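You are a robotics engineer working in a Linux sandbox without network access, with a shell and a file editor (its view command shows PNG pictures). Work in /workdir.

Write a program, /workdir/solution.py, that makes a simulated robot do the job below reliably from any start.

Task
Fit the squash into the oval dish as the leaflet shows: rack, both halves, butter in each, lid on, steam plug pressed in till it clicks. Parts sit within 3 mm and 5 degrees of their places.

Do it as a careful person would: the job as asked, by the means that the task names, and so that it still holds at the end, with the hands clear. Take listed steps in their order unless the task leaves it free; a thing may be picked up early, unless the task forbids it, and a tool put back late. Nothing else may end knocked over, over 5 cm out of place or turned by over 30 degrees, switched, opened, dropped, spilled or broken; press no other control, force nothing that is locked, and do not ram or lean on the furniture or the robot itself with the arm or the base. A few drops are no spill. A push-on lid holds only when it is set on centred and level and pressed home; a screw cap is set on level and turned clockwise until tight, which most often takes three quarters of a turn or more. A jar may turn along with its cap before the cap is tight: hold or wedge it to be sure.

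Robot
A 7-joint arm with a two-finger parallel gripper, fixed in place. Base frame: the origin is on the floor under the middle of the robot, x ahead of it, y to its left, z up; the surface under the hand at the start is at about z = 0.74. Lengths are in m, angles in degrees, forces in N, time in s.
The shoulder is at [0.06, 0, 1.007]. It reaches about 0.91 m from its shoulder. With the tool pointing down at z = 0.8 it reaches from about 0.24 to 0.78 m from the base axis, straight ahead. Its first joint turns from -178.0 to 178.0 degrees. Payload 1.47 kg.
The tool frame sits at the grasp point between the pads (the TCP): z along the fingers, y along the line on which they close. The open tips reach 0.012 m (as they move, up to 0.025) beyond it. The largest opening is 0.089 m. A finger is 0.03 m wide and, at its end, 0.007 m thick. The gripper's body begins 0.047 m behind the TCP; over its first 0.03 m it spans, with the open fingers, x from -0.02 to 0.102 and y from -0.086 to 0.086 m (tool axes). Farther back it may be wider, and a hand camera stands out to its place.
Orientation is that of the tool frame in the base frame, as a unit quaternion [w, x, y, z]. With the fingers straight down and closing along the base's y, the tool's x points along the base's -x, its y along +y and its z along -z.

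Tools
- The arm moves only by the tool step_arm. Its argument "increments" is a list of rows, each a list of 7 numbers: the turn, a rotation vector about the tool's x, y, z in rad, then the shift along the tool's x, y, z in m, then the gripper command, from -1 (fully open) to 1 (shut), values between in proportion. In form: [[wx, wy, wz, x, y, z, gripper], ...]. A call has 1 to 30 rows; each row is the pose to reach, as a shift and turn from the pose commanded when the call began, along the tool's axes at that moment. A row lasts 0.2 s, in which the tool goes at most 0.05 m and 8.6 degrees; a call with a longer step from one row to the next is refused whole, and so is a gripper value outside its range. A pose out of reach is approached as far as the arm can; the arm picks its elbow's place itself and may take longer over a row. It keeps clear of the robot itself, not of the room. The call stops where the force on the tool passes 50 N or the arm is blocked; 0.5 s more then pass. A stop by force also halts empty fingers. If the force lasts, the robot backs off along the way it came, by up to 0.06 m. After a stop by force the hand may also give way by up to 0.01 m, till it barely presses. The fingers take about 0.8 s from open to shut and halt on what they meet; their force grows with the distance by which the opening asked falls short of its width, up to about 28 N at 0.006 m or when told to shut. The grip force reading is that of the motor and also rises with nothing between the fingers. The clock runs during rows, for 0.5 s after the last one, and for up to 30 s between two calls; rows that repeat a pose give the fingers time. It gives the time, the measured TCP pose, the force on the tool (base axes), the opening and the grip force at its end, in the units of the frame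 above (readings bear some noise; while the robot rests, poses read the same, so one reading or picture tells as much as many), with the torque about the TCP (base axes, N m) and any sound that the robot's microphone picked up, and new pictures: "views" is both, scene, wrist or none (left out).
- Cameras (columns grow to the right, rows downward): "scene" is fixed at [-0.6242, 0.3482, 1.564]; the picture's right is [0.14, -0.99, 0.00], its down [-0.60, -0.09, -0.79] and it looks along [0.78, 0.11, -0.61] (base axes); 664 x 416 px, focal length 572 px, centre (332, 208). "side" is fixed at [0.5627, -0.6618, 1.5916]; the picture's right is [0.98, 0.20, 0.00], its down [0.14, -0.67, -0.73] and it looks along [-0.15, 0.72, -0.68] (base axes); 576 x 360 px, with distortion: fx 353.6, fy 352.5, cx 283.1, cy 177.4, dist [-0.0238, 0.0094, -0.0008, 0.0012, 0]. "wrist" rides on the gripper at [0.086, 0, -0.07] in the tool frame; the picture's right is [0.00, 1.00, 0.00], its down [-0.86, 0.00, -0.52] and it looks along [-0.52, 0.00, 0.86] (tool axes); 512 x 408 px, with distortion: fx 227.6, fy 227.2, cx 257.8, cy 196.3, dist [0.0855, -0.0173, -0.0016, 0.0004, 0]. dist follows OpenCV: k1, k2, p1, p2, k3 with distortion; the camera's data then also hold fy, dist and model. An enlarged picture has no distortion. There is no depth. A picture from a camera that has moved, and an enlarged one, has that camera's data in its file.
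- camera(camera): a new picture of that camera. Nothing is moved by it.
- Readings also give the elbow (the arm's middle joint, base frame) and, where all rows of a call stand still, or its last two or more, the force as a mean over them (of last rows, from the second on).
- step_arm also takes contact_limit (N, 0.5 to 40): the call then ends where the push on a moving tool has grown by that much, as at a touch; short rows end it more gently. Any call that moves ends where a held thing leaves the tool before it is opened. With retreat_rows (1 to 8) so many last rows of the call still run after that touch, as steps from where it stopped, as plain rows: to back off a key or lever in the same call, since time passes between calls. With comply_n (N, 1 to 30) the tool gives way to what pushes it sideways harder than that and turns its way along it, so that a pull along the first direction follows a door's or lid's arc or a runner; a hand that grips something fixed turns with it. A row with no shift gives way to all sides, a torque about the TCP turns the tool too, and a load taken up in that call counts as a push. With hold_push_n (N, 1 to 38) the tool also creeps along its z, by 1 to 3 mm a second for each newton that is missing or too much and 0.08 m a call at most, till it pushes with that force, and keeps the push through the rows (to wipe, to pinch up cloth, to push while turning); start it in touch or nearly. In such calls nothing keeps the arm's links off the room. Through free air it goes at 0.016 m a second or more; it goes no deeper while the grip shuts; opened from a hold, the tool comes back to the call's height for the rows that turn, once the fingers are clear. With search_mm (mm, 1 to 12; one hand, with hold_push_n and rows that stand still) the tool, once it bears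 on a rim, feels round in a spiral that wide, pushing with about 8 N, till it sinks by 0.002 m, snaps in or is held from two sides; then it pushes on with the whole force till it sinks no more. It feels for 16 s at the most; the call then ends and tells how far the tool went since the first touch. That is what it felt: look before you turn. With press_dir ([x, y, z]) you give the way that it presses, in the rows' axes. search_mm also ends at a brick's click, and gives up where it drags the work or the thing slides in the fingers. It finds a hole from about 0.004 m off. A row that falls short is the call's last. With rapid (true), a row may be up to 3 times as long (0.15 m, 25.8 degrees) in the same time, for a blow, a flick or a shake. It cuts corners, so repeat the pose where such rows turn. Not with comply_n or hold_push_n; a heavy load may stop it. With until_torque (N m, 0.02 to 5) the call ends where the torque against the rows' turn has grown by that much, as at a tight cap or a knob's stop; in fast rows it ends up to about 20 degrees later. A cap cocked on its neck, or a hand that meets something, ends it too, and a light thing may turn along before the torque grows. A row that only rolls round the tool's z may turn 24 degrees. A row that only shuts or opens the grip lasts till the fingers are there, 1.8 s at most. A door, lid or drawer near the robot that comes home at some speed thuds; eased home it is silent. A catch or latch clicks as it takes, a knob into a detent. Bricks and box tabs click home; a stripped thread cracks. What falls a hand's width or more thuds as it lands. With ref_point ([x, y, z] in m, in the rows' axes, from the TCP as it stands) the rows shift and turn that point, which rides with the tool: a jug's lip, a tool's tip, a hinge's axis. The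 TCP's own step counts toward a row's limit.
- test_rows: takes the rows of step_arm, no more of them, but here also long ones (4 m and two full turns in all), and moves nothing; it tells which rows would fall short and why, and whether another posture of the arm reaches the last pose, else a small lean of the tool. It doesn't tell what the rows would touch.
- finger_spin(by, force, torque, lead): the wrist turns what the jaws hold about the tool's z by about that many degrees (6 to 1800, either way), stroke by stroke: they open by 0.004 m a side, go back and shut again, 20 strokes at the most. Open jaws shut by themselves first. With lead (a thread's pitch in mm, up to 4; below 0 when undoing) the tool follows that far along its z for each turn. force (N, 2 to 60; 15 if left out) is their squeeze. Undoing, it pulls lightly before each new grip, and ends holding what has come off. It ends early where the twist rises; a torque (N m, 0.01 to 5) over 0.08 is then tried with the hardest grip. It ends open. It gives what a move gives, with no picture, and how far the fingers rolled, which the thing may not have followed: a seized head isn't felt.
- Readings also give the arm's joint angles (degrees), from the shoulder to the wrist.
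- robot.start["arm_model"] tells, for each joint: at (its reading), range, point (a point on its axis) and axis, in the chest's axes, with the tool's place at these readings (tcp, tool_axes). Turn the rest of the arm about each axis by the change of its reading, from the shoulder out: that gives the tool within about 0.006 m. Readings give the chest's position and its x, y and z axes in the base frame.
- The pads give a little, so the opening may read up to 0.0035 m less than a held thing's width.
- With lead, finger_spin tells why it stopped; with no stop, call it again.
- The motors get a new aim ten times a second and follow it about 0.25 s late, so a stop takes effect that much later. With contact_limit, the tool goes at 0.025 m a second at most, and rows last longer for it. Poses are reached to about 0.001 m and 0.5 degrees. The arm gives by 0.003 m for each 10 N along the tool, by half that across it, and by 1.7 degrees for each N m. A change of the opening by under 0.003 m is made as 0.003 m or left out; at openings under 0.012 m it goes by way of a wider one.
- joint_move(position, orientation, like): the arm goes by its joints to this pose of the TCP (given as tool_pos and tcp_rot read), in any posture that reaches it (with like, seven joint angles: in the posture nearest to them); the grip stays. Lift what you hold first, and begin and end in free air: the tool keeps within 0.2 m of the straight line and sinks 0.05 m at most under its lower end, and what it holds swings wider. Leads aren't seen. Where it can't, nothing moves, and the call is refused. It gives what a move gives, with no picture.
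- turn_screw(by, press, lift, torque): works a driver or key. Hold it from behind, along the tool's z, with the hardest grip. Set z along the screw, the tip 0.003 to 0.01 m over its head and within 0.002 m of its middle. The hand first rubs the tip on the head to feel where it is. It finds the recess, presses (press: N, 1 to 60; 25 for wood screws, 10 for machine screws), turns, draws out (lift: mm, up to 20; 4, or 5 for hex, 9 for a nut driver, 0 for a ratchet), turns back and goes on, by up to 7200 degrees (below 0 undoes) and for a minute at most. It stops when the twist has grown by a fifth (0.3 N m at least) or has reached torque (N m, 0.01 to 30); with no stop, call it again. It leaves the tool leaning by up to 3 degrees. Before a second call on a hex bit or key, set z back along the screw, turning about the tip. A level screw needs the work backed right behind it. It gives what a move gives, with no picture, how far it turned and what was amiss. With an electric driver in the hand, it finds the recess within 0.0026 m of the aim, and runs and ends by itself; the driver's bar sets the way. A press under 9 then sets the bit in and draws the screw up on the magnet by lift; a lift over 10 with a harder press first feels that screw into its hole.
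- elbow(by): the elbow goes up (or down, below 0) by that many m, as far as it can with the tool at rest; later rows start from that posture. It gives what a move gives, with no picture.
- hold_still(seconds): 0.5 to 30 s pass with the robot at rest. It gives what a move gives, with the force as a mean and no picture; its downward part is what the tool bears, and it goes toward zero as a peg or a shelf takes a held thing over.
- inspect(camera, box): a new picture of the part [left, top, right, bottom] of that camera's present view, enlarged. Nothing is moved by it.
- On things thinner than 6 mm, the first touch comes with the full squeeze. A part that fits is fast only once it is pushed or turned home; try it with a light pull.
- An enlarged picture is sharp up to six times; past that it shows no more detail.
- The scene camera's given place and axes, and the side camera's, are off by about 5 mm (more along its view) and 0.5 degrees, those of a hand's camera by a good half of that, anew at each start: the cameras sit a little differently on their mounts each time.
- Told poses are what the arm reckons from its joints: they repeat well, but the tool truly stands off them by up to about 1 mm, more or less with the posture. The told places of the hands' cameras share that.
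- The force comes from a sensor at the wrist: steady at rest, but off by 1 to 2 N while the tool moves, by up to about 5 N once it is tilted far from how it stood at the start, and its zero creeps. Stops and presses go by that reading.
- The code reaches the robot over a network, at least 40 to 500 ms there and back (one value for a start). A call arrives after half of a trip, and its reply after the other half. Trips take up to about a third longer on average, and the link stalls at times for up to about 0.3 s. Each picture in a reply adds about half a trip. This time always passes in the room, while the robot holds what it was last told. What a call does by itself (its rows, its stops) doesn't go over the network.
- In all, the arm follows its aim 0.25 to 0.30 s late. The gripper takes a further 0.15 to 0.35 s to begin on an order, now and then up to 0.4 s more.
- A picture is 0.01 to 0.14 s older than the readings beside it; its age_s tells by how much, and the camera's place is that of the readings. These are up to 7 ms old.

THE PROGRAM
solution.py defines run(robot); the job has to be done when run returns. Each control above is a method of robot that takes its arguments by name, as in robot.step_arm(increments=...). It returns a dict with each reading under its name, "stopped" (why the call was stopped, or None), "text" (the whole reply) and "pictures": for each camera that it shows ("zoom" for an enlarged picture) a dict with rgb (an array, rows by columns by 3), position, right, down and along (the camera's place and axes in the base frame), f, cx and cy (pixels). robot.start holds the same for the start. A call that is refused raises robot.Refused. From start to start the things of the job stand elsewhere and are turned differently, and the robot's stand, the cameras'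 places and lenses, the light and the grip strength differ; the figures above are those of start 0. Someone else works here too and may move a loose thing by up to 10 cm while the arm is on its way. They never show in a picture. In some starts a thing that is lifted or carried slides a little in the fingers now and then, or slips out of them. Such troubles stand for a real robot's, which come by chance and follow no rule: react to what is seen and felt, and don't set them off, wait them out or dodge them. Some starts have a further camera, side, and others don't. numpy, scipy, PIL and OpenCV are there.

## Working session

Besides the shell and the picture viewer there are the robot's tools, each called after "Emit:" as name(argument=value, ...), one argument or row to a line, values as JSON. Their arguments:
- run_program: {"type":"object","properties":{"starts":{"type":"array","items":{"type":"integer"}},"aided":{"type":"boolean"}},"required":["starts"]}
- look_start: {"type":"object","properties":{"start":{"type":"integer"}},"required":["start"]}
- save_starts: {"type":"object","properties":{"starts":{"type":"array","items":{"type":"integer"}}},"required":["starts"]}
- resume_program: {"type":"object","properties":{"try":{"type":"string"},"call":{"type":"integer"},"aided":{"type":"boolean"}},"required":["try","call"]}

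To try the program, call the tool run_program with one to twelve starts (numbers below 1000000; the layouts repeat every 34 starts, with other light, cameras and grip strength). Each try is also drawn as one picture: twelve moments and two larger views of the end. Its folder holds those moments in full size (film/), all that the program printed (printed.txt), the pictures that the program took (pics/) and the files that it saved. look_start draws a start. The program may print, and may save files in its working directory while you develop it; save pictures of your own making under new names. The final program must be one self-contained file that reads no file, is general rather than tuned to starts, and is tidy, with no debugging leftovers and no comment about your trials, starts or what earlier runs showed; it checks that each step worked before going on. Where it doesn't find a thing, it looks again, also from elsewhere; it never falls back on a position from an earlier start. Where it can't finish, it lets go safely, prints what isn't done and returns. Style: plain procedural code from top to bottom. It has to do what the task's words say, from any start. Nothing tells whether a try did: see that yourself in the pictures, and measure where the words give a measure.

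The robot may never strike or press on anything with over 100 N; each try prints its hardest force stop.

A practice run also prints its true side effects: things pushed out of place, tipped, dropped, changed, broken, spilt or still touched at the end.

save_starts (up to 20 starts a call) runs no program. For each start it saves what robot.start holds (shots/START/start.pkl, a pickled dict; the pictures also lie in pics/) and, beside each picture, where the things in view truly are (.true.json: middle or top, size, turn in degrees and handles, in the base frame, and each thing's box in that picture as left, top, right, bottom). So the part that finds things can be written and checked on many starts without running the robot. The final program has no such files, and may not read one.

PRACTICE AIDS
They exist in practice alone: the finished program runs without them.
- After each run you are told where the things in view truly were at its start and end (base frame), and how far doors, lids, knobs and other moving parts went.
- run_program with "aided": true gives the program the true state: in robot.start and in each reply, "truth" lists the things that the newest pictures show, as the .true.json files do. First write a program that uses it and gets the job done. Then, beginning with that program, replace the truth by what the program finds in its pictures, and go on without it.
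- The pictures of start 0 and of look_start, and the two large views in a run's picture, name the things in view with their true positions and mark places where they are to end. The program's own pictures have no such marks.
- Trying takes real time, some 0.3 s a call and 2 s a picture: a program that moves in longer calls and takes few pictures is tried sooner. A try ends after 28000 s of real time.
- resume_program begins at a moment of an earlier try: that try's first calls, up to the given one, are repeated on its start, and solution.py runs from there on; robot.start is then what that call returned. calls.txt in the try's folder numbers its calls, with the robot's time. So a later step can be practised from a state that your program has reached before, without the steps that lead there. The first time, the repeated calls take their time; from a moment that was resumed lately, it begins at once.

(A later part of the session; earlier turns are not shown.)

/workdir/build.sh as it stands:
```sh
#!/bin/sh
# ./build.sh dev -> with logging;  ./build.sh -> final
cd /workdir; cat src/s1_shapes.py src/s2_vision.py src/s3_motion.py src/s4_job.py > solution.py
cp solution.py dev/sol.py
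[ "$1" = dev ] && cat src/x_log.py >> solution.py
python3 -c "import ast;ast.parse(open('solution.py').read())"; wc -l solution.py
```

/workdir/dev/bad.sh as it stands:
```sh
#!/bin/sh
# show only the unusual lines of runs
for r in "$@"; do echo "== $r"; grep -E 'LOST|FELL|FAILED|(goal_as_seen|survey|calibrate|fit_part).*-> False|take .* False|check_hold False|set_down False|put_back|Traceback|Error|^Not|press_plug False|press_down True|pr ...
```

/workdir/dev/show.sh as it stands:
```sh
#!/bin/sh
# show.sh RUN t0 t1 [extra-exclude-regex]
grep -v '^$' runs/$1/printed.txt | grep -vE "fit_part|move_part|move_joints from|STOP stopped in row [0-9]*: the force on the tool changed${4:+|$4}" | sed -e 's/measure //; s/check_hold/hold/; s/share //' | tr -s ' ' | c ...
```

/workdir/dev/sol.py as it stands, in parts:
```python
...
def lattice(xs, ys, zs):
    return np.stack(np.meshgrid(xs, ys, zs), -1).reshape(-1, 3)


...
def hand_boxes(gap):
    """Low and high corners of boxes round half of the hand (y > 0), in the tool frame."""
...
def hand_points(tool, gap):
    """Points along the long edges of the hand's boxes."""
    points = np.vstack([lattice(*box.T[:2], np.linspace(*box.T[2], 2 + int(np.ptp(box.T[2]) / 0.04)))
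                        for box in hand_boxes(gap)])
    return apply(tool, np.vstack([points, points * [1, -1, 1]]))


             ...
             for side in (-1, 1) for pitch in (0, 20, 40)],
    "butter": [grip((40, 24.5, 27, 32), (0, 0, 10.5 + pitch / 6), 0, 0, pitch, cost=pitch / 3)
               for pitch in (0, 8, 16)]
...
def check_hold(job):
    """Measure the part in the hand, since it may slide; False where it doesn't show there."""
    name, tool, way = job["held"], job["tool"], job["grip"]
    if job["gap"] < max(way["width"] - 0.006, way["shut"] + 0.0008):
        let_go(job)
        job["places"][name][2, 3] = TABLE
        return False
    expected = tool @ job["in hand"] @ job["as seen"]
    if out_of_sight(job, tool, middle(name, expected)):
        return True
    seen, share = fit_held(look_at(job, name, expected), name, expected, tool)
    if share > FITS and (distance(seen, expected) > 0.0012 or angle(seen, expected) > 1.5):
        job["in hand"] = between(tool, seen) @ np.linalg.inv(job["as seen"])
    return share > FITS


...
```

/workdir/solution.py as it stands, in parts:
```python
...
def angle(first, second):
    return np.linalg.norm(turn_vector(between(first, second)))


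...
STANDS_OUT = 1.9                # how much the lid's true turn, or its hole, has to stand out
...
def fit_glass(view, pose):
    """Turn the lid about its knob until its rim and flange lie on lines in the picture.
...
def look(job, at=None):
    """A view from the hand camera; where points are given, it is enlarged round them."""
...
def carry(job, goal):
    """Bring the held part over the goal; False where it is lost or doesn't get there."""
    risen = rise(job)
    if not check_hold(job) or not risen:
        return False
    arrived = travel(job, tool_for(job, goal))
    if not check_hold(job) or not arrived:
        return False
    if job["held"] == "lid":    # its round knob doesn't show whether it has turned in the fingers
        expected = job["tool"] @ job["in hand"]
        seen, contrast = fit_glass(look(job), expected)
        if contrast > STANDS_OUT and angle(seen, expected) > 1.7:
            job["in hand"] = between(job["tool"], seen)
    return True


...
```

```bash
cd /workdir; export OMP_NUM_THREADS=1; W=150 sh dev/show.sh 024_start204 376 394 'fit_held|butter|locate lid|in_place|fit take' | tail -6; cat > /tmp/a.py <<'EOF'
import sys; sys.path.insert(0,'/workdir')
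from dev.lg import *
import os, dev.lg
for r in sorted(os.path.basename(os.path.dirname(p)) for p in glob.glob('runs/02[24]*/log.pkl')):
    L=LOG(r); dev.lg._c.clear(); last=None; o=''
    for i,l in enumerate(L['pics'],1):
        t=[t for t in l['truth'] or [] if t['name']=='oval dish']
        if not t: continue
        c=np.array(t[0]['centre'][:2])
        if last is not None and np.linalg.norm(c-last)>.0005: o+=' pic%d t%.0f %s prev-held %s;'%(i,L['calls'][l['call']-2][1].get('t',0),(c-last)*1e3,ph)
        last=c; ph=l['held']
    if o: print(r,o)
EOF
python3 /tmp/a.py
```

```text
 380.8 take plug pics [97, 98] 1.00 [696.3 -65.6 750.9] tilt 90.0 ERR [ 0.3 1.4 -0.1] ttilt 90
 383.2 take plug pics [97, 99] 0.97 [696.3 -65.6 750.9] tilt 90.0 ERR [ 0.3 1.4 -0.1] ttilt 90
 385.3 take plug True gap 0.0216 grip 28.0 call 259 [0.2, 57.2, -10.6, 62.3, 9.6, 69.2, -3.7]
 387.6 hold True pic 101 gap 0.0216 [697.7 -65.6 840.7] tilt 90.0 ERR [ 1.7 0.4 -0.3] ttilt 90 inhand [-10. -0.3 20.3]
 389.8 call 262 STOP stopped in row 8: the held thing left the tool; the commanded pose is now the measured one heard thud F [0.0, 0.2, 0.0] [0.5916, 
 393.0 hold False pic 101 gap 0.034 LOST
022_start27  pic99 t408 [1. 0.] prev-held None;
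022_start97  pic77 t333 [ 2. -4.] prev-held lid; pic90 t382 [1. 0.] prev-held lid;
024_start205  pic77 t291 [0. 2.] prev-held lid;
```

```bash
cd /workdir; export OMP_NUM_THREADS=1; W=140 sh dev/show.sh 024_start205 228 380 'fit_held|take|plug|half' | awk '{k=$1$2$3; if(k!=p) print; p=k}' | head -32;  W=140 sh dev/show.sh 024_start208 290 325 'fit_held|take|plug|half|butter' | awk '{k=$1$2$3; if(k!=p) print; p=k}'
```

```text
 229.4 hold True pic 58 gap 0.0267 [459.3 299.9 838.2] tilt 0.3 ERR [ 0.3 -0.1 -0.8] ttilt 0 inhand [-0. 0.3 35.5]
 232.1 hold True pic 60 gap 0.0267 [459.3 299.3 799.2] tilt 0.2 ERR [ 0.3 -0.7 0.2] ttilt 0 inhand [-0. 0.3 35.5]
 236.0 set_down True off [ 0.3 -0.1 -0.2] F [-0.1 -0.2 0.3] [25.5, 18.7, 11.6, 120.7, -5.3, 41.4, -4.4]
 243.2 locate dish pics [61] 1.00 [494.9 349.9 776.9] tilt 0.0 ERR [-0.1 -0.1 -0.1] ttilt 0 dyaw -0.2
 244.9 locate butter 2 pics [62] 1.00 [459.1 299.6 787. ] tilt 0.0 ERR [ 0.1 -0.4 0. ] ttilt 0
 244.9 in_place butter 2 True off [-0.1 0.3 0.1]
 251.0 locate butter 1 pics [65] 1.00 [529.8 400.8 787. ] tilt 0.0 ERR [-0.2 -0.2 -0. ] ttilt 0
 251.0 in_place butter 1 True off [-0.7 0.3 0.1]
 253.1 locate butter 2 pics [66] 1.00 [459.1 299.6 787. ] tilt 0.0 ERR [ 0.1 -0.4 0. ] ttilt 0
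 253.1 in_place butter 2 True off [-0. 0.4 0.1]
 260.1 locate lid pics [67] 0.90 [227.2 633.3 770.3] tilt 0.0 ERR [0.2 0.3 0.3] ttilt 0 dyaw 0.5
 260.1 fit_glass contrast 8.0 [227.2 633.3 770.3] tilt 0.0 ERR [0.2 0.3 0.3] ttilt 0 dyaw -1.5
 260.1 locate BETTER lid [227.2 633.3 770.3] tilt 0.0 ERR [0.2 0.3 0.3] ttilt 0 dyaw -1.5
 260.1 in_place lid False off [-267.6 283.4 -66.9]
 272.4 hold True pic 72 gap 0.0395 [227.5 632.5 859.4] tilt 0.0 ERR [-0.5 -0.5 -0.6] ttilt 0 dyaw -1.5 inhand [-0.2 -0.2 68.5]
 277.3 hold True pic 73 gap 0.0395 [495.2 348.9 860.6] tilt 0.0 ERR [-0.8 -0.1 -0.4] ttilt 0 dyaw -2.2 inhand [-0.2 -0.2 68.5]
 277.3 fit_glass contrast 4.4 [495.2 348.9 860.6] tilt 0.0 ERR [-0.8 -0.1 -0.4] ttilt 0 dyaw -0.7
 279.5 hold True pic 76 gap 0.0395 [494.5 350.1 848.9] tilt 0.0 ERR [-0.5 0.1 -1.1] ttilt 0 dyaw -2.2 inhand [-0.2 -0.2 68.5]
 283.5 set_down True off [ 1.7 -1.1 0.3] F [ 0. 0.2 -4.1] [44.0, 22.4, -6.0, 103.2, 2.7, 54.7, -17.9]
 290.7 locate lid pics [77] 1.00 [495.7 349.3 837.3] tilt 0.0 ERR [-0.3 0.3 0.3] ttilt 0 dyaw 1.8
 292.6 locate butter 1 pics [78] 0.90 [529.7 402.2 787. ] tilt 0.0 ERR [-0.3 0.2 -0. ] ttilt 0
 294.7 locate butter 2 pics [79] 1.00 [459.5 300.3 787. ] tilt 0.0 ERR [-0.5 0.3 0. ] ttilt 0
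 296.6 locate lid pics [80] 0.98 [495.5 349.4 837.3] tilt 0.0 ERR [-0.5 0.4 0.3] ttilt 0 dyaw 1.8
 296.6 in_place lid True off [ 0.3 -1.1 0.1]
 314.7 hold True pic 85 gap 0.022 [443.5 527. 840.8] tilt 89.9 ERR [-0.5 1. -0.2] ttilt 90 inhand [-9.3 -0. 20.2]
 320.1 hold True pic 86 gap 0.022 [496.3 348.6 897.4] tilt 0.3 ERR [ 0.3 -0.4 0.4] ttilt 0 inhand [-9.3 -0. 20.2]
 320.1 fit_hole contrast 2.9 moved [0. 0.2 0. ] [495.5 349.6 837.3] tilt 0.0 ERR [-0.5 0.6 0.3] ttilt 0 dyaw 1.8
 321.6 hold True pic 88 gap 0.022 [495.7 349.7 887.5] tilt 0.3 ERR [-0.3 -0.3 0.5] ttilt 1 inhand [-9.3 -0. 20.2]
 325.2 set_down True off [ 0.2 0. -0.7] F [0.1 0. 0.3] [-8.1, 62.3, 34.7, 73.0, 39.1, 95.3, -125.7]
 338.9 locate lid pics [89] 1.00 [495.9 349.4 837.3] tilt 0.0 ERR [-0.1 0.4 0.3] ttilt 0 dyaw 1.8
 343.2 locate butter 1 pics [90] 0.87 [529.8 402.2 787. ] tilt 0.0 ERR [-0.2 0.2 -0. ] ttilt 0
 345.6 locate butter 2 pics [91] 0.99 [459.6 300.5 787. ] tilt 0.0 ERR [-0.4 0.5 0. ] ttilt 0
 295.6 hold True pic 72 gap 0.0381 [ 69.8 650.7 861. ] tilt 0.0 ERR [-0.2 -0.3 -0. ] ttilt 0 dyaw -1.9 inhand [ 0.1 0.3 68.7]
 301.7 hold True pic 73 gap 0.0381 [378.3 364.7 859.2] tilt 0.4 ERR [-0.7 -1.3 -0.8] ttilt 0 dyaw -1.8 inhand [ 0.1 0.3 68.7]
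 301.7 fit_glass contrast 4.0 [378.3 364.7 859.2] tilt 0.4 ERR [-0.7 -1.3 0.2] ttilt 0 dyaw 0.7
 304.5 hold True pic 76 gap 0.0381 [379.1 365.7 849.3] tilt 0.3 ERR [-0.9 -0.3 -0.7] ttilt 0 dyaw 0.5 inhand [ 0.1 0.3 68.7]
 308.7 set_down True off [ 1.1 0.8 -0.1] F [ 0.3 -0.4 -2.6] [41.1, 9.9, 8.1, 120.8, -1.9, 49.6, 43.1]
 317.2 locate lid pics [77] 0.98 [381.4 367.1 837.3] tilt 0.0 ERR [0.4 0.1 0.3] ttilt 0 dyaw 0.4
 323.9 locate lid pics [80] 0.97 [381.4 367.1 837.3] tilt 0.0 ERR [0.4 0.1 0.3] ttilt 0 dyaw 0.4
 323.9 in_place lid False off [2. 1.5 0.1]
```

```bash
cd /workdir; export OMP_NUM_THREADS=1; python3 - <<'EOF'
import sys; sys.path.insert(0,'/workdir')
from dev.ed import *
rep('''        expected = job["tool"] @ job["in hand"]
        seen, contrast = fit_glass(look(job), expected)
        if contrast > STANDS_OUT and angle(seen, expected) > 1.7:
''','''        seen, contrast = fit_glass(look(job), job["tool"] @ job["in hand"])
        if contrast > STANDS_OUT:
''')
EOF
grep -h 'take butter . True' runs/0[12]*/printed.txt | awk '{print $9}' | sort -n | awk '{a[NR]=$1} END{print NR, a[1], a[int(NR/4)], a[int(NR/2)], a[int(NR*3/4)], a[int(NR*.95)], a[NR-1], a[NR]}'; grep -h 'take butter . True' runs/0[12]*/printed.txt | awk '{print $7}' | sort -n | uniq -c | tr -s ' \n' ' '; echo; grep -h 'heard snap' runs/0[12]*/printed.txt | sed 's/.*F \[[^,]*,[^,]*, //; s/\].*//' | sort -n | tr '\n' ' '; echo; ./build.sh; awk 'length>100{print FILENAME": "FNR}' src/s*.py; python3 -m pyflakes solution.py; python3 - <<'EOF'
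import re
s=open('/workdir/solution.py').read()
for n in set(re.findall(r'^([A-Z_]+)\b',s,re.M)+re.findall(r'^def (\w+)',s,re.M)):
    if len(re.findall(r'\b%s\b'%n,s))<2: print('unused',n)
EOF
```

```text
116 3.4 4.5 5.0 5.9 7.0 7.4 7.4
 1 0.0258 1 0.0259 2 0.026 3 0.0261 13 0.0262 9 0.0263 35 0.0264 25 0.0265 10 0.0267 6 0.0268 11 0.0269 
10.0 10.4 11.2 11.6 11.6 12.0 12.2 12.5 12.7 12.7 13.3 13.5 13.8 14.5 14.9 15.1 15.1 15.1 17.1 17.5 17.6 18.5 18.9 18.9 19.0 19.2 19.4 19.5 20.0 20.9 21.0 21.0 21.1 21.5 21.6 22.2 22.9 23.3 23.5 23.7 23.7 25.6 25.9 26.2 27.0 27.2 27.6 27.8 28.9 29.9 
1426 solution.py
src/s3_motion.py: 19
unused run
python3.13: No module named pyflakes
```

```bash
cd /workdir; export OMP_NUM_THREADS=1; python3 - <<'EOF'
import sys; sys.path.insert(0,'/workdir')
from dev.ed import *
rep(', 24.5, 27,',', 25.4, 27,',3)
rep('way["shut"] + 0.0008','way["shut"] + 0.0003')
rep('''    points = np.vstack([lattice(*box.T[:2], np.linspace(*box.T[2], 2 + int(np.ptp(box.T[2]) / 0.04)))
                        for box in hand_boxes(gap)])''','''    points = np.vstack([lattice(xs, ys, np.linspace(*zs, 2 + int(np.ptp(zs) / 0.04)))
                        for xs, ys, zs in hand_boxes(gap).swapaxes(1, 2)])''')
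EOF
./build.sh dev; awk 'length>100{print FILENAME": "FNR}' src/s*.py; python3 -m dev.mock 12 13
```

```text
1508 solution.py
12 Done t362 jm4 [ 92  54 132  15 138  84  27] room 33 (None, 6) arm 158 laid plug
```

Emit:
run_program(
  starts=[216,217,218,219,220,221,222,223],
  aided=true,
)

```text
start 216: the program ran to its end; ended at 571 s after 370 calls; force stops 0; side effects: none; picture: runs/025_start216/film.png
truly, at the start (base frame, m): oval dish middle [0.488, 0.358, 0.777], turned -128.0 degrees; steaming rack middle [0.746, -0.007, 0.77], turned 47.0 degrees; small squash half middle [0.586, 0.07, 0.765], turned -49.0 degrees; herb butter round middle [0.263, 0.361, 0.753], turned -32.0 degrees; small squash half middle [0.686, 0.206, 0.765], turned -174.0 degrees; herb butter round middle [0.289, 0.403, 0.753], turned -32.0 degrees; domed lid middle [0.232, 0.609, 0.77], turned 60.0 degrees; steam plug middle [0.542, 0.604, 0.751], turned 54.0 degrees; butter saucer middle [0.276, 0.382, 0.744], turned 58.0 degrees; plug stand middle [0.38, 0.504, 0.747], turned -45.0 degrees
truly, at the end (base frame, m): oval dish middle [0.488, 0.358, 0.777], turned -128.0 degrees; steaming rack middle [0.488, 0.358, 0.776], turned 52.0 degrees; small squash half middle [0.525, 0.408, 0.783], turned -48.0 degrees; herb butter round middle [0.45, 0.311, 0.787], turned 12.0 degrees; small squash half middle [0.449, 0.31, 0.783], turned -173.0 degrees; herb butter round middle [0.525, 0.409, 0.787], turned -2.0 degrees; domed lid middle [0.487, 0.358, 0.837], turned 52.0 degrees; steam plug middle [0.487, 0.358, 0.87], turned -56.0 degrees; butter saucer middle [0.276, 0.382, 0.744], turned 58.0 degrees; plug stand middle [0.38, 0.504, 0.747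], turned -45.0 degrees

start 217: the program ran to its end; ended at 430 s after 276 calls; force stops 0; side effects: none; picture: runs/025_start217/film.png
truly, at the start (base frame, m): oval dish middle [0.488, 0.389, 0.777], turned -45.0 degrees; steaming rack middle [0.739, 0.084, 0.77], turned 42.0 degrees; small squash half middle [0.564, 0.14, 0.765], turned 120.0 degrees; herb butter round middle [0.245, 0.471, 0.753], turned -56.0 degrees; small squash half middle [0.684, 0.261, 0.765], turned -155.0 degrees; herb butter round middle [0.286, 0.499, 0.753], turned -56.0 degrees; domed lid middle [0.143, 0.696, 0.77], turned 173.0 degrees; steam plug middle [0.565, 0.495, 0.751], turned -101.0 degrees
truly, at the end (base frame, m): oval dish middle [0.488, 0.389, 0.777], turned -45.0 degrees; steaming rack middle [0.487, 0.39, 0.776], turned 135.0 degrees; small squash half middle [0.444, 0.434, 0.783], turned -165.0 degrees; herb butter round middle [0.531, 0.344, 0.787], turned -86.0 degrees; small squash half middle [0.531, 0.345, 0.783], turned -171.0 degrees; herb butter round middle [0.444, 0.434, 0.787], turned -11.0 degrees; domed lid middle [0.488, 0.388, 0.837], turned 136.0 degrees; steam plug middle [0.488, 0.388, 0.87], turned -79.0 degrees; plug stand middle [0.38, 0.574, 0.747], turned -45.0 degrees; butter saucer middle [0.265, 0.485, 0.744], turned 34.0 degrees; squash leaflet middle [0.702, 0.565, 0.873], turned -45.0 degrees

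start 218: the program ran to its end; ended at 419 s after 276 calls; force stops 0; side effects: none; picture: runs/025_start218/film.png
truly, at the start (base frame, m): oval dish middle [0.489, 0.32, 0.777], turned -137.0 degrees; steaming rack middle [0.879, 0.014, 0.77], turned -136.0 degrees; small squash half middle [0.548, 0.117, 0.765], turned -112.0 degrees; herb butter round middle [0.318, 0.359, 0.753], turned -33.0 degrees; small squash half middle [0.75, 0.125, 0.765], turned -23.0 degrees; herb butter round middle [0.345, 0.401, 0.753], turned -33.0 degrees; domed lid middle [0.263, 0.603, 0.77], turned -162.0 degrees; steam plug middle [0.637, 0.264, 0.751], turned 64.0 degrees; butter saucer middle [0.331, 0.38, 0.744], turned 57.0 degrees; plug stand middle [0.416, 0.468, 0.747], turned -45.0 degrees
truly, at the end (base frame, m): oval dish middle [0.489, 0.32, 0.777], turned -137.0 degrees; steaming rack middle [0.488, 0.319, 0.776], turned -137.0 degrees; small squash half middle [0.534, 0.361, 0.783], turned -126.0 degrees; herb butter round middle [0.535, 0.361, 0.787], turned -19.0 degrees; small squash half middle [0.443, 0.278, 0.783], turned -53.0 degrees; herb butter round middle [0.443, 0.278, 0.787], turned -123.0 degrees; domed lid middle [0.489, 0.32, 0.837], turned -137.0 degrees; steam plug middle [0.489, 0.32, 0.87], turned -45.0 degrees; butter saucer middle [0.331, 0.38, 0.744], turned 57.0 degrees; plug stand middle [0.416, 0.468, 0.747], turned -45.0 degrees; squash leaflet middle [0.765, 0.493, 0.873], turned -52.0 degrees

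start 219: the program ran to its end; ended at 415 s after 252 calls; force stops 0; side effects: none; picture: runs/025_start219/film.png
truly, at the start (base frame, m): oval dish middle [0.458, 0.23, 0.777], turned -44.0 degrees; steaming rack middle [0.845, -0.001, 0.77], turned 178.0 degrees; small squash half middle [0.568, 0.023, 0.765], turned -47.0 degrees; herb butter round middle [0.247, 0.318, 0.753], turned -57.0 degrees; small squash half middle [0.704, 0.26, 0.765], turned 57.0 degrees; herb butter round middle [0.289, 0.345, 0.753], turned -57.0 degrees; domed lid middle [0.179, 0.57, 0.77], turned -61.0 degrees; steam plug middle [0.574, 0.39, 0.751], turned 148.0 degrees
truly, at the end (base frame, m): oval dish middle [0.458, 0.23, 0.777], turned -44.0 degrees; steaming rack middle [0.458, 0.232, 0.776], turned 135.0 degrees; small squash half middle [0.413, 0.274, 0.783], turned -61.0 degrees; herb butter round middle [0.502, 0.186, 0.787], turned -41.0 degrees; small squash half middle [0.502, 0.187, 0.783], turned 13.0 degrees; herb butter round middle [0.413, 0.274, 0.787], turned 3.0 degrees; domed lid middle [0.458, 0.23, 0.837], turned -44.0 degrees; steam plug middle [0.458, 0.23, 0.87], turned -45.0 degrees; butter saucer middle [0.268, 0.331, 0.744], turned 33.0 degrees; plug stand middle [0.38, 0.433, 0.747], turned -45.0 degrees

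start 220: the program ran to its end; ended at 481 s after 310 calls; force stops 0; side effects: none; picture: runs/025_start220/film.png
truly, at the start (base frame, m): oval dish middle [0.468, 0.346, 0.777], turned -134.0 degrees; steaming rack middle [0.735, 0.031, 0.77], turned 78.0 degrees; small squash half middle [0.461, 0.083, 0.765], turned 90.0 degrees; herb butter round middle [0.223, 0.373, 0.753], turned -50.0 degrees; small squash half middle [0.588, 0.2, 0.765], turned -15.0 degrees; herb butter round middle [0.261, 0.405, 0.753], turned -50.0 degrees; domed lid middle [0.233, 0.673, 0.77], turned 135.0 degrees; steam plug middle [0.403, 0.488, 0.751], turned -151.0 degrees; butter saucer middle [0.242, 0.389, 0.744], turned 40.0 degrees; plug stand middle [0.345, 0.468, 0.747], turned -45.0 degrees
truly, at the end (base frame, m): oval dish middle [0.468, 0.346, 0.777], turned -134.0 degrees; steaming rack middle [0.468, 0.347, 0.776], turned 46.0 degrees; small squash half middle [0.425, 0.302, 0.783], turned 150.0 degrees; herb butter round middle [0.425, 0.302, 0.787], turned -96.0 degrees; small squash half middle [0.512, 0.391, 0.783], turned -30.0 degrees; herb butter round middle [0.512, 0.39, 0.787], turned -21.0 degrees; domed lid middle [0.47, 0.346, 0.837], turned 45.0 degrees; steam plug middle [0.47, 0.346, 0.87], turned -11.0 degrees; plug stand middle [0.345, 0.468, 0.747], turned -45.0 degrees; butter saucer middle [0.242, 0.389, 0.744], turned 40.0 degrees; squash leaflet middle [0.78, 0.442, 0.873], turned -47.0 degrees

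start 221: the program ran to its end; ended at 448 s after 283 calls; force stops 0; side effects: none; picture: runs/025_start221/film.png
truly, at the start (base frame, m): oval dish middle [0.441, 0.377, 0.777], turned 54.0 degrees; steaming rack middle [0.818, 0.086, 0.77], turned -18.0 degrees; small squash half middle [0.522, 0.152, 0.765], turned -132.0 degrees; herb butter round middle [0.23, 0.416, 0.753], turned -25.0 degrees; small squash half middle [0.657, 0.308, 0.765], turned 80.0 degrees; herb butter round middle [0.251, 0.461, 0.753], turned -25.0 degrees; domed lid middle [0.186, 0.702, 0.77], turned -136.0 degrees; steam plug middle [0.381, 0.531, 0.751], turned 62.0 degrees; butter saucer middle [0.241, 0.439, 0.744], turned 65.0 degrees; plug stand middle [0.31, 0.574, 0.747], turned -45.0 degrees
truly, at the end (base frame, m): oval dish middle [0.441, 0.377, 0.777], turned 54.0 degrees; steaming rack middle [0.44, 0.378, 0.776], turned 54.0 degrees; small squash half middle [0.477, 0.426, 0.783], turned -146.0 degrees; herb butter round middle [0.404, 0.327, 0.787], turned -70.0 degrees; small squash half middle [0.404, 0.327, 0.783], turned 154.0 degrees; herb butter round middle [0.477, 0.428, 0.787], turned -25.0 degrees; domed lid middle [0.441, 0.378, 0.837], turned -126.0 degrees; steam plug middle [0.441, 0.378, 0.87], turned -24.0 degrees; butter saucer middle [0.241, 0.439, 0.744], turned 65.0 degrees; plug stand middle [0.31, 0.574, 0.747], turned -45.0 degrees

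start 222: the program ran to its end; ended at 520 s after 275 calls; force stops 0; side effects: none; picture: runs/025_start222/film.png
truly, at the start (base frame, m): oval dish middle [0.523, 0.457, 0.777], turned 49.0 degrees; steaming rack middle [0.775, 0.057, 0.77], turned 46.0 degrees; small squash half middle [0.555, 0.178, 0.765], turned 112.0 degrees; herb butter round middle [0.304, 0.481, 0.753], turned -46.0 degrees; small squash half middle [0.725, 0.328, 0.765], turned -1.0 degrees; herb butter round middle [0.34, 0.516, 0.753], turned -46.0 degrees; domed lid middle [0.18, 0.686, 0.77], turned -77.0 degrees; steam plug middle [0.377, 0.346, 0.751], turned -157.0 degrees; butter saucer middle [0.322, 0.499, 0.744], turned 44.0 degrees; plug stand middle [0.38, 0.574, 0.747], turned -45.0 degrees
truly, at the end (base frame, m): oval dish middle [0.523, 0.457, 0.777], turned 49.0 degrees; steaming rack middle [0.523, 0.458, 0.776], turned 49.0 degrees; small squash half middle [0.563, 0.504, 0.783], turned 98.0 degrees; herb butter round middle [0.483, 0.411, 0.787], turned -31.0 degrees; small squash half middle [0.482, 0.412, 0.783], turned 104.0 degrees; herb butter round middle [0.563, 0.505, 0.787], turned -66.0 degrees; domed lid middle [0.522, 0.457, 0.837], turned -132.0 degrees; steam plug middle [0.522, 0.457, 0.87], turned -74.0 degrees; plug stand middle [0.38, 0.574, 0.747], turned -45.0 degrees; butter saucer middle [0.322, 0.499, 0.744], turned 44.0 degrees; squash leaflet middle [0.739, 0.65, 0.873], turned -46.0 degrees

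start 223: the program ran to its end; ended at 374 s after 255 calls; force stops 0; side effects: none; picture: runs/025_start223/film.png
truly, at the start (base frame, m): oval dish middle [0.407, 0.317, 0.777], turned -47.0 degrees; steaming rack middle [0.803, 0.001, 0.77], turned 109.0 degrees; small squash half middle [0.549, 0.108, 0.765], turned -116.0 degrees; herb butter round middle [0.227, 0.41, 0.753], turned -44.0 degrees; small squash half middle [0.65, 0.244, 0.765], turned -142.0 degrees; herb butter round middle [0.262, 0.446, 0.753], turned -44.0 degrees; domed lid middle [0.205, 0.651, 0.77], turned -148.0 degrees; steam plug middle [0.485, 0.445, 0.751], turned -96.0 degrees; plug stand middle [0.31, 0.503, 0.747], turned -45.0 degrees; butter saucer middle [0.244, 0.428, 0.744], turned 46.0 degrees; squash leaflet middle [0.639, 0.592, 0.873], turned -46.0 degrees
truly, at the end (base frame, m): oval dish middle [0.407, 0.317, 0.777], turned -47.0 degrees; steaming rack middle [0.407, 0.316, 0.776], turned 133.0 degrees; small squash half middle [0.365, 0.361, 0.783], turned -41.0 degrees; herb butter round middle [0.449, 0.271, 0.787], turned -149.0 degrees; small squash half middle [0.449, 0.271, 0.783], turned -157.0 degrees; herb butter round middle [0.365, 0.361, 0.787], turned -104.0 degrees; domed lid middle [0.408, 0.316, 0.837], turned 134.0 degrees; steam plug middle [0.408, 0.316, 0.87], turned -34.0 degrees; butter saucer middle [0.244, 0.428, 0.744], turned 46.0 degrees; plug stand middle [0.31, 0.503, 0.747], turned -45.0 degrees
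```

```bash
cd /workdir; N=10 W=130 sh dev/bad.sh $(cd runs; ls -d 025_*) | grep -v BETTER; grep -h '^Done\|^Not' runs/025_*/printed.txt | cut -c1-30 | uniq -c;  grep -h 'take butter . True' runs/025*/printed.txt | awk '{print $7"/"$9}' | sort -n | tr '\n' ' '; ./build.sh; tail -5 solution.py
```

```text
== 025_start216
 354.8 take plug False gap 0.0319 grip 0.1 call 235 [1.1, 28.6, 3.3, 105.6, 5.6, 51.5, 42.7]
 391.9 check_hold False pic 102 gap 0.034 LOST
== 025_start217
== 025_start218
 317.6 take plug False gap 0.0348 grip 0.1 call 206 [32.5, 53.3, -19.9, 65.1, 27.4, 76.6, 35.4]
== 025_start219
== 025_start220
 184.2 in_place half 2 False off [ 1.5 -1.3 -0. ]
== 025_start221
== 025_start222
== 025_start223
      8 Done: rack, halves, butter and
0.0264/3.2 0.0264/3.2 0.0264/3.7 0.0264/4.4 0.0267/3.5 0.0267/5.3 0.0268/2.9 0.0268/3.2 0.0268/3.5 0.0268/3.8 0.0268/3.9 0.0269/2.7 0.0269/4.0 0.0269/4.3 0.0272/3.0 0.0273/2.3 1426 solution.py
    if trouble:
        undone = [step for step in [*PLACES, "click"] if step not in job["done"]]
        print(f"Not done: {', '.join(undone)} ({trouble}).")
    else:
        print("Done: rack, halves, butter and lid are in place, and the plug has clicked.")
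```

```bash
cd /workdir; ./build.sh; grep -c 'truth\|_LOG\|pickle\|open(' solution.py; md5sum solution.py; cp solution.py dev/final_v1.py
```

```text
1426 solution.py
0
0a3455744f3cbeb2b23c465c876f97f3  solution.py
```

Emit:
run_program(
  starts=[224,225,226,227,228,229,230,231,232,233,234,235],
)

```text
start 224: the program ran to its end; ended at 390 s after 278 calls; force stops 0; side effects: none; picture: runs/026_start224/film.png
truly, at the start (base frame, m): oval dish middle [0.426, 0.497, 0.777], turned -123.0 degrees; steaming rack middle [0.702, 0.159, 0.77], turned 40.0 degrees; small squash half middle [0.448, 0.217, 0.765], turned -55.0 degrees; herb butter round middle [0.153, 0.493, 0.753], turned -44.0 degrees; small squash half middle [0.619, 0.382, 0.765], turned -9.0 degrees; herb butter round middle [0.188, 0.529, 0.753], turned -44.0 degrees; domed lid middle [0.096, 0.727, 0.77], turned -43.0 degrees; steam plug middle [0.354, 0.276, 0.751], turned 101.0 degrees
truly, at the end (base frame, m): oval dish middle [0.425, 0.497, 0.777], turned -124.0 degrees; steaming rack middle [0.425, 0.497, 0.776], turned 57.0 degrees; small squash half middle [0.459, 0.549, 0.783], turned -85.0 degrees; herb butter round middle [0.392, 0.445, 0.787], turned -90.0 degrees; small squash half middle [0.392, 0.445, 0.783], turned 66.0 degrees; herb butter round middle [0.459, 0.55, 0.787], turned -44.0 degrees; domed lid middle [0.426, 0.497, 0.837], turned -123.0 degrees; steam plug middle [0.426, 0.497, 0.87], turned 152.0 degrees; plug stand middle [0.274, 0.61, 0.747], turned -45.0 degrees; butter saucer middle [0.171, 0.511, 0.744], turned 46.0 degrees; squash leaflet middle [0.649, 0.676, 0.873], turned -47.0 degrees
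Done: rack, halves, butter and lid are in place, and the plug has clicked.

start 225: the program ran to its end; ended at 411 s after 279 calls; force stops 0; side effects: none; picture: runs/026_start225/film.png
truly, at the start (base frame, m): oval dish middle [0.353, 0.316, 0.777], turned -39.0 degrees; steaming rack middle [0.673, 0.058, 0.77], turned 41.0 degrees; small squash half middle [0.519, 0.132, 0.765], turned 135.0 degrees; herb butter round middle [0.165, 0.421, 0.753], turned -33.0 degrees; small squash half middle [0.628, 0.27, 0.765], turned -141.0 degrees; herb butter round middle [0.192, 0.463, 0.753], turned -33.0 degrees; domed lid middle [0.107, 0.687, 0.77], turned 11.0 degrees; steam plug middle [0.364, 0.502, 0.751], turned -118.0 degrees; butter saucer middle [0.179, 0.442, 0.744], turned 57.0 degrees; plug stand middle [0.274, 0.539, 0.747], turned -45.0 degrees
truly, at the end (base frame, m): oval dish middle [0.353, 0.316, 0.777], turned -39.0 degrees; steaming rack middle [0.353, 0.316, 0.776], turned 141.0 degrees; small squash half middle [0.306, 0.355, 0.783], turned -150.0 degrees; herb butter round middle [0.402, 0.278, 0.787], turned 26.0 degrees; small squash half middle [0.402, 0.277, 0.783], turned 175.0 degrees; herb butter round middle [0.306, 0.354, 0.787], turned -78.0 degrees; domed lid middle [0.353, 0.316, 0.837], turned -40.0 degrees; steam plug middle [0.353, 0.316, 0.87], turned -30.0 degrees; butter saucer middle [0.179, 0.442, 0.744], turned 57.0 degrees; plug stand middle [0.274, 0.539, 0.747], turned -45.0 degrees
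Done: rack, halves, butter and lid are in place, and the plug has clicked.

start 226: the program ran to its end; ended at 491 s after 310 calls; force stops 0; side effects: none; picture: runs/026_start226/film.png
truly, at the start (base frame, m): oval dish middle [0.421, 0.397, 0.777], turned -48.0 degrees; steaming rack middle [0.694, 0.074, 0.77], turned -151.0 degrees; small squash half middle [0.504, 0.147, 0.765], turned -52.0 degrees; herb butter round middle [0.18, 0.46, 0.753], turned -56.0 degrees; small squash half middle [0.623, 0.277, 0.765], turned 49.0 degrees; herb butter round middle [0.222, 0.488, 0.753], turned -56.0 degrees; domed lid middle [0.106, 0.69, 0.77], turned -101.0 degrees; steam plug middle [0.436, 0.587, 0.751], turned 169.0 degrees; butter saucer middle [0.201, 0.474, 0.744], turned 34.0 degrees; plug stand middle [0.31, 0.574, 0.747], turned -45.0 degrees
truly, at the end (base frame, m): oval dish middle [0.421, 0.397, 0.777], turned -48.0 degrees; steaming rack middle [0.42, 0.396, 0.776], turned -48.0 degrees; small squash half middle [0.38, 0.442, 0.783], turned 8.0 degrees; herb butter round middle [0.462, 0.35, 0.787], turned -86.0 degrees; small squash half middle [0.462, 0.35, 0.783], turned 34.0 degrees; herb butter round middle [0.38, 0.442, 0.787], turned -26.0 degrees; domed lid middle [0.421, 0.397, 0.837], turned 133.0 degrees; steam plug middle [0.421, 0.397, 0.87], turned -42.0 degrees; butter saucer middle [0.201, 0.474, 0.744], turned 34.0 degrees; plug stand middle [0.31, 0.574, 0.747], turned -45.0 degrees
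Done: rack, halves, butter and lid are in place, and the plug has clicked.

start 227: the program ran to its end; ended at 369 s after 255 calls; force stops 0; side effects: none; picture: runs/026_start227/film.png
truly, at the start (base frame, m): oval dish middle [0.431, 0.335, 0.777], turned 139.0 degrees; steaming rack middle [0.76, -0.01, 0.77], turned -32.0 degrees; small squash half middle [0.351, 0.161, 0.765], turned 145.0 degrees; herb butter round middle [0.164, 0.362, 0.753], turned -41.0 degrees; small squash half middle [0.605, 0.162, 0.765], turned 43.0 degrees; herb butter round middle [0.197, 0.4, 0.753], turned -41.0 degrees; domed lid middle [0.093, 0.637, 0.77], turned 77.0 degrees; steam plug middle [0.243, 0.228, 0.751], turned -126.0 degrees; plug stand middle [0.274, 0.468, 0.747], turned -45.0 degrees; butter saucer middle [0.18, 0.381, 0.744], turned 49.0 degrees; squash leaflet middle [0.702, 0.431, 0.873], turned -56.0 degrees
truly, at the end (base frame, m): oval dish middle [0.431, 0.335, 0.777], turned 139.0 degrees; steaming rack middle [0.431, 0.335, 0.776], turned -41.0 degrees; small squash half middle [0.478, 0.295, 0.783], turned 115.0 degrees; herb butter round middle [0.478, 0.295, 0.787], turned -86.0 degrees; small squash half middle [0.384, 0.377, 0.783], turned 134.0 degrees; herb butter round middle [0.385, 0.376, 0.787], turned -56.0 degrees; domed lid middle [0.43, 0.335, 0.837], turned -41.0 degrees; steam plug middle [0.43, 0.335, 0.87], turned 121.0 degrees; plug stand middle [0.274, 0.468, 0.747], turned -45.0 degrees; butter saucer middle [0.18, 0.381, 0.744], turned 49.0 degrees; squash leaflet middle [0.702, 0.431, 0.873], turned -56.0 degrees
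Done: rack, halves, butter and lid are in place, and the plug has clicked.

start 228: the program ran to its end; ended at 480 s after 311 calls; force stops 0; side effects: none; picture: runs/026_start228/film.png
truly, at the start (base frame, m): oval dish middle [0.453, 0.284, 0.777], turned -146.0 degrees; steaming rack middle [0.7, -0.072, 0.77], turned 32.0 degrees; small squash half middle [0.539, 0.045, 0.765], turned -50.0 degrees; herb butter round middle [0.241, 0.327, 0.753], turned -48.0 degrees; small squash half middle [0.682, 0.191, 0.765], turned -21.0 degrees; herb butter round middle [0.278, 0.36, 0.753], turned -48.0 degrees; domed lid middle [0.218, 0.616, 0.77], turned -116.0 degrees; steam plug middle [0.383, 0.426, 0.751], turned -147.0 degrees; butter saucer middle [0.26, 0.344, 0.744], turned 42.0 degrees; plug stand middle [0.345, 0.468, 0.747], turned -45.0 degrees
truly, at the end (base frame, m): oval dish middle [0.453, 0.285, 0.777], turned -145.0 degrees; steaming rack middle [0.453, 0.284, 0.776], turned -145.0 degrees; small squash half middle [0.505, 0.32, 0.783], turned -63.0 degrees; herb butter round middle [0.505, 0.319, 0.787], turned -18.0 degrees; small squash half middle [0.403, 0.248, 0.783], turned 43.0 degrees; herb butter round middle [0.403, 0.249, 0.787], turned -168.0 degrees; domed lid middle [0.454, 0.284, 0.837], turned -146.0 degrees; steam plug middle [0.454, 0.284, 0.87], turned 93.0 degrees; butter saucer middle [0.26, 0.344, 0.744], turned 42.0 degrees; plug stand middle [0.345, 0.468, 0.747], turned -45.0 degrees
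Done: rack, halves, butter and lid are in place, and the plug has clicked.

start 229: the program ran to its end; ended at 368 s after 253 calls; force stops 0; side effects: none; picture: runs/026_start229/film.png
truly, at the start (base frame, m): oval dish middle [0.494, 0.33, 0.777], turned -50.0 degrees; steaming rack middle [0.738, -0.011, 0.77], turned 64.0 degrees; small squash half middle [0.579, 0.094, 0.765], turned 127.0 degrees; herb butter round middle [0.285, 0.416, 0.753], turned -52.0 degrees; small squash half middle [0.793, 0.296, 0.765], turned 148.0 degrees; herb butter round middle [0.324, 0.447, 0.753], turned -52.0 degrees; domed lid middle [0.191, 0.629, 0.77], turned -178.0 degrees; steam plug middle [0.255, 0.35, 0.751], turned -81.0 degrees; butter saucer middle [0.305, 0.431, 0.744], turned 38.0 degrees
truly, at the end (base frame, m): oval dish middle [0.494, 0.33, 0.777], turned -50.0 degrees; steaming rack middle [0.495, 0.33, 0.776], turned 130.0 degrees; small squash half middle [0.454, 0.377, 0.783], turned -158.0 degrees; herb butter round middle [0.535, 0.283, 0.787], turned -67.0 degrees; small squash half middle [0.534, 0.283, 0.783], turned 28.0 degrees; herb butter round middle [0.454, 0.377, 0.787], turned -37.0 degrees; domed lid middle [0.494, 0.33, 0.837], turned 132.0 degrees; steam plug middle [0.494, 0.33, 0.87], turned 120.0 degrees; butter saucer middle [0.305, 0.431, 0.744], turned 38.0 degrees; plug stand middle [0.38, 0.504, 0.747], turned -45.0 degrees; squash leaflet middle [0.635, 0.603, 0.873], turned -48.0 degrees
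Done: rack, halves, butter and lid are in place, and the plug has clicked.

start 230: the program ran to its end; ended at 545 s after 310 calls; force stops 0; side effects: none; picture: runs/026_start230/film.png
truly, at the start (base frame, m): oval dish middle [0.327, 0.377, 0.777], turned -39.0 degrees; steaming rack middle [0.682, 0.059, 0.77], turned -17.0 degrees; small squash half middle [0.468, 0.177, 0.765], turned -39.0 degrees; herb butter round middle [0.108, 0.445, 0.753], turned -50.0 degrees; small squash half middle [0.579, 0.288, 0.765], turned 122.0 degrees; herb butter round middle [0.147, 0.477, 0.753], turned -50.0 degrees; domed lid middle [0.063, 0.695, 0.77], turned -34.0 degrees; steam plug middle [0.411, 0.542, 0.751], turned 48.0 degrees; butter saucer middle [0.127, 0.461, 0.744], turned 40.0 degrees; plug stand middle [0.239, 0.574, 0.747], turned -45.0 degrees
truly, at the end (base frame, m): oval dish middle [0.327, 0.377, 0.777], turned -39.0 degrees; steaming rack middle [0.328, 0.377, 0.776], turned -40.0 degrees; small squash half middle [0.376, 0.338, 0.783], turned -10.0 degrees; herb butter round middle [0.375, 0.338, 0.787], turned -141.0 degrees; small squash half middle [0.279, 0.415, 0.783], turned -164.0 degrees; herb butter round middle [0.279, 0.416, 0.787], turned 10.0 degrees; domed lid middle [0.327, 0.377, 0.837], turned -40.0 degrees; steam plug middle [0.327, 0.377, 0.87], turned 147.0 degrees; butter saucer middle [0.127, 0.461, 0.744], turned 40.0 degrees; plug stand middle [0.239, 0.574, 0.747], turned -45.0 degrees
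Done: rack, halves, butter and lid are in place, and the plug has clicked.

start 231: the program ran to its end; ended at 479 s after 271 calls; force stops 0; side effects: none; picture: runs/026_start231/film.png
truly, at the start (base frame, m): oval dish middle [0.452, 0.354, 0.777], turned -45.0 degrees; steaming rack middle [0.75, -0.003, 0.77], turned -71.0 degrees; small squash half middle [0.577, 0.141, 0.765], turned -47.0 degrees; herb butter round middle [0.203, 0.41, 0.753], turned -36.0 degrees; small squash half middle [0.709, 0.347, 0.765], turned -127.0 degrees; herb butter round middle [0.233, 0.45, 0.753], turned -36.0 degrees; domed lid middle [0.149, 0.695, 0.77], turned -68.0 degrees; steam plug middle [0.312, 0.463, 0.751], turned 132.0 degrees; butter saucer middle [0.218, 0.43, 0.744], turned 54.0 degrees; plug stand middle [0.345, 0.539, 0.747], turned -45.0 degrees
truly, at the end (base frame, m): oval dish middle [0.452, 0.354, 0.777], turned -45.0 degrees; steaming rack middle [0.452, 0.354, 0.776], turned -45.0 degrees; small squash half middle [0.409, 0.397, 0.783], turned 28.0 degrees; herb butter round middle [0.496, 0.31, 0.787], turned -66.0 degrees; small squash half middle [0.496, 0.31, 0.783], turned 174.0 degrees; herb butter round middle [0.41, 0.398, 0.787], turned -66.0 degrees; domed lid middle [0.452, 0.354, 0.837], turned -45.0 degrees; steam plug middle [0.452, 0.354, 0.87], turned 132.0 degrees; plug stand middle [0.345, 0.539, 0.747], turned -45.0 degrees; butter saucer middle [0.218, 0.43, 0.744], turned 54.0 degrees
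Done: rack, halves, butter and lid are in place, and the plug has clicked.

start 232: the program ran to its end; ended at 475 s after 309 calls; force stops 0; side effects: none; picture: runs/026_start232/film.png
truly, at the start (base frame, m): oval dish middle [0.424, 0.406, 0.777], turned -44.0 degrees; steaming rack middle [0.855, 0.254, 0.77], turned 45.0 degrees; small squash half middle [0.545, 0.199, 0.765], turned -46.0 degrees; herb butter round middle [0.229, 0.496, 0.753], turned -48.0 degrees; small squash half middle [0.643, 0.28, 0.765], turned 40.0 degrees; herb butter round middle [0.266, 0.529, 0.753], turned -48.0 degrees; domed lid middle [0.173, 0.674, 0.77], turned 56.0 degrees; steam plug middle [0.453, 0.556, 0.751], turned 152.0 degrees; butter saucer middle [0.247, 0.512, 0.744], turned 42.0 degrees; plug stand middle [0.345, 0.61, 0.747], turned -45.0 degrees
truly, at the end (base frame, m): oval dish middle [0.424, 0.406, 0.777], turned -44.0 degrees; steaming rack middle [0.426, 0.405, 0.776], turned 136.0 degrees; small squash half middle [0.381, 0.45, 0.783], turned 14.0 degrees; herb butter round middle [0.38, 0.45, 0.787], turned -64.0 degrees; small squash half middle [0.468, 0.363, 0.783], turned 26.0 degrees; herb butter round middle [0.468, 0.364, 0.787], turned -154.0 degrees; domed lid middle [0.423, 0.406, 0.837], turned -46.0 degrees; steam plug middle [0.423, 0.406, 0.87], turned -42.0 degrees; butter saucer middle [0.247, 0.512, 0.744], turned 42.0 degrees; plug stand middle [0.345, 0.61, 0.747], turned -45.0 degrees
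Done: rack, halves, butter and lid are in place, and the plug has clicked.

start 233: the program ran to its end; ended at 372 s after 250 calls; force stops 0; side effects: none; picture: runs/026_start233/film.png
truly, at the start (base frame, m): oval dish middle [0.375, 0.289, 0.777], turned -43.0 degrees; steaming rack middle [0.682, -0.036, 0.77], turned -131.0 degrees; small squash half middle [0.541, 0.072, 0.765], turned -11.0 degrees; herb butter round middle [0.136, 0.331, 0.753], turned -42.0 degrees; small squash half middle [0.633, 0.207, 0.765], turned 9.0 degrees; herb butter round middle [0.17, 0.368, 0.753], turned -42.0 degrees; domed lid middle [0.099, 0.611, 0.77], turned 143.0 degrees; steam plug middle [0.39, 0.494, 0.751], turned 147.0 degrees
truly, at the end (base frame, m): oval dish middle [0.375, 0.289, 0.777], turned -43.0 degrees; steaming rack middle [0.375, 0.29, 0.776], turned -43.0 degrees; small squash half middle [0.42, 0.247, 0.783], turned 2.0 degrees; herb butter round middle [0.33, 0.332, 0.787], turned -117.0 degrees; small squash half middle [0.33, 0.331, 0.783], turned 84.0 degrees; herb butter round middle [0.42, 0.247, 0.787], turned -57.0 degrees; domed lid middle [0.375, 0.29, 0.837], turned 138.0 degrees; steam plug middle [0.375, 0.29, 0.87], turned 120.0 degrees; butter saucer middle [0.153, 0.349, 0.744], turned 48.0 degrees; plug stand middle [0.274, 0.468, 0.747], turned -45.0 degrees
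Done: rack, halves, butter and lid are in place, and the plug has clicked.

start 234: the program ran to its end; ended at 425 s after 280 calls; force stops 0; side effects: none; picture: runs/026_start234/film.png
truly, at the start (base frame, m): oval dish middle [0.493, 0.344, 0.777], turned -42.0 degrees; steaming rack middle [0.809, 0.025, 0.77], turned 34.0 degrees; small squash half middle [0.606, 0.146, 0.765], turned -37.0 degrees; herb butter round middle [0.315, 0.457, 0.753], turned -52.0 degrees; small squash half middle [0.717, 0.234, 0.765], turned -124.0 degrees; herb butter round middle [0.355, 0.488, 0.753], turned -52.0 degrees; domed lid middle [0.231, 0.693, 0.77], turned 26.0 degrees; steam plug middle [0.633, 0.469, 0.751], turned -30.0 degrees; butter saucer middle [0.335, 0.473, 0.744], turned 38.0 degrees; plug stand middle [0.416, 0.539, 0.747], turned -45.0 degrees
truly, at the end (base frame, m): oval dish middle [0.493, 0.344, 0.777], turned -42.0 degrees; steaming rack middle [0.493, 0.344, 0.776], turned -42.0 degrees; small squash half middle [0.538, 0.301, 0.783], turned -6.0 degrees; herb butter round middle [0.538, 0.301, 0.787], turned -97.0 degrees; small squash half middle [0.447, 0.386, 0.783], turned -124.0 degrees; herb butter round middle [0.446, 0.387, 0.787], turned -127.0 degrees; domed lid middle [0.493, 0.343, 0.837], turned -42.0 degrees; steam plug middle [0.493, 0.343, 0.87], turned 132.0 degrees; butter saucer middle [0.335, 0.473, 0.744], turned 38.0 degrees; plug stand middle [0.416, 0.539, 0.747], turned -45.0 degrees
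Done: rack, halves, butter and lid are in place, and the plug has clicked.

start 235: the program ran to its end; ended at 619 s after 328 calls; force stops 0; side effects: none; picture: runs/026_start235/film.png
truly, at the start (base frame, m): oval dish middle [0.372, 0.416, 0.777], turned -33.0 degrees; steaming rack middle [0.685, 0.105, 0.77], turned 60.0 degrees; small squash half middle [0.479, 0.172, 0.765], turned -36.0 degrees; herb butter round middle [0.139, 0.5, 0.753], turned -48.0 degrees; small squash half middle [0.576, 0.256, 0.765], turned 42.0 degrees; herb butter round middle [0.176, 0.534, 0.753], turned -48.0 degrees; domed lid middle [0.186, 0.823, 0.77], turned -25.0 degrees; steam plug middle [0.282, 0.28, 0.751], turned -99.0 degrees; squash leaflet middle [0.666, 0.58, 0.873], turned -27.0 degrees
truly, at the end (base frame, m): oval dish middle [0.372, 0.416, 0.777], turned -33.0 degrees; steaming rack middle [0.373, 0.415, 0.776], turned 147.0 degrees; small squash half middle [0.423, 0.382, 0.783], turned -21.0 degrees; herb butter round middle [0.423, 0.382, 0.787], turned -135.0 degrees; small squash half middle [0.321, 0.449, 0.783], turned 115.0 degrees; herb butter round middle [0.321, 0.45, 0.787], turned -108.0 degrees; domed lid middle [0.373, 0.415, 0.837], turned -34.0 degrees; steam plug middle [0.373, 0.415, 0.87], turned 147.0 degrees; butter saucer middle [0.157, 0.517, 0.744], turned 42.0 degrees; plug stand middle [0.274, 0.61, 0.747], turned -45.0 degrees
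Done: rack, halves, butter and lid are in place, and the plug has clicked.
```

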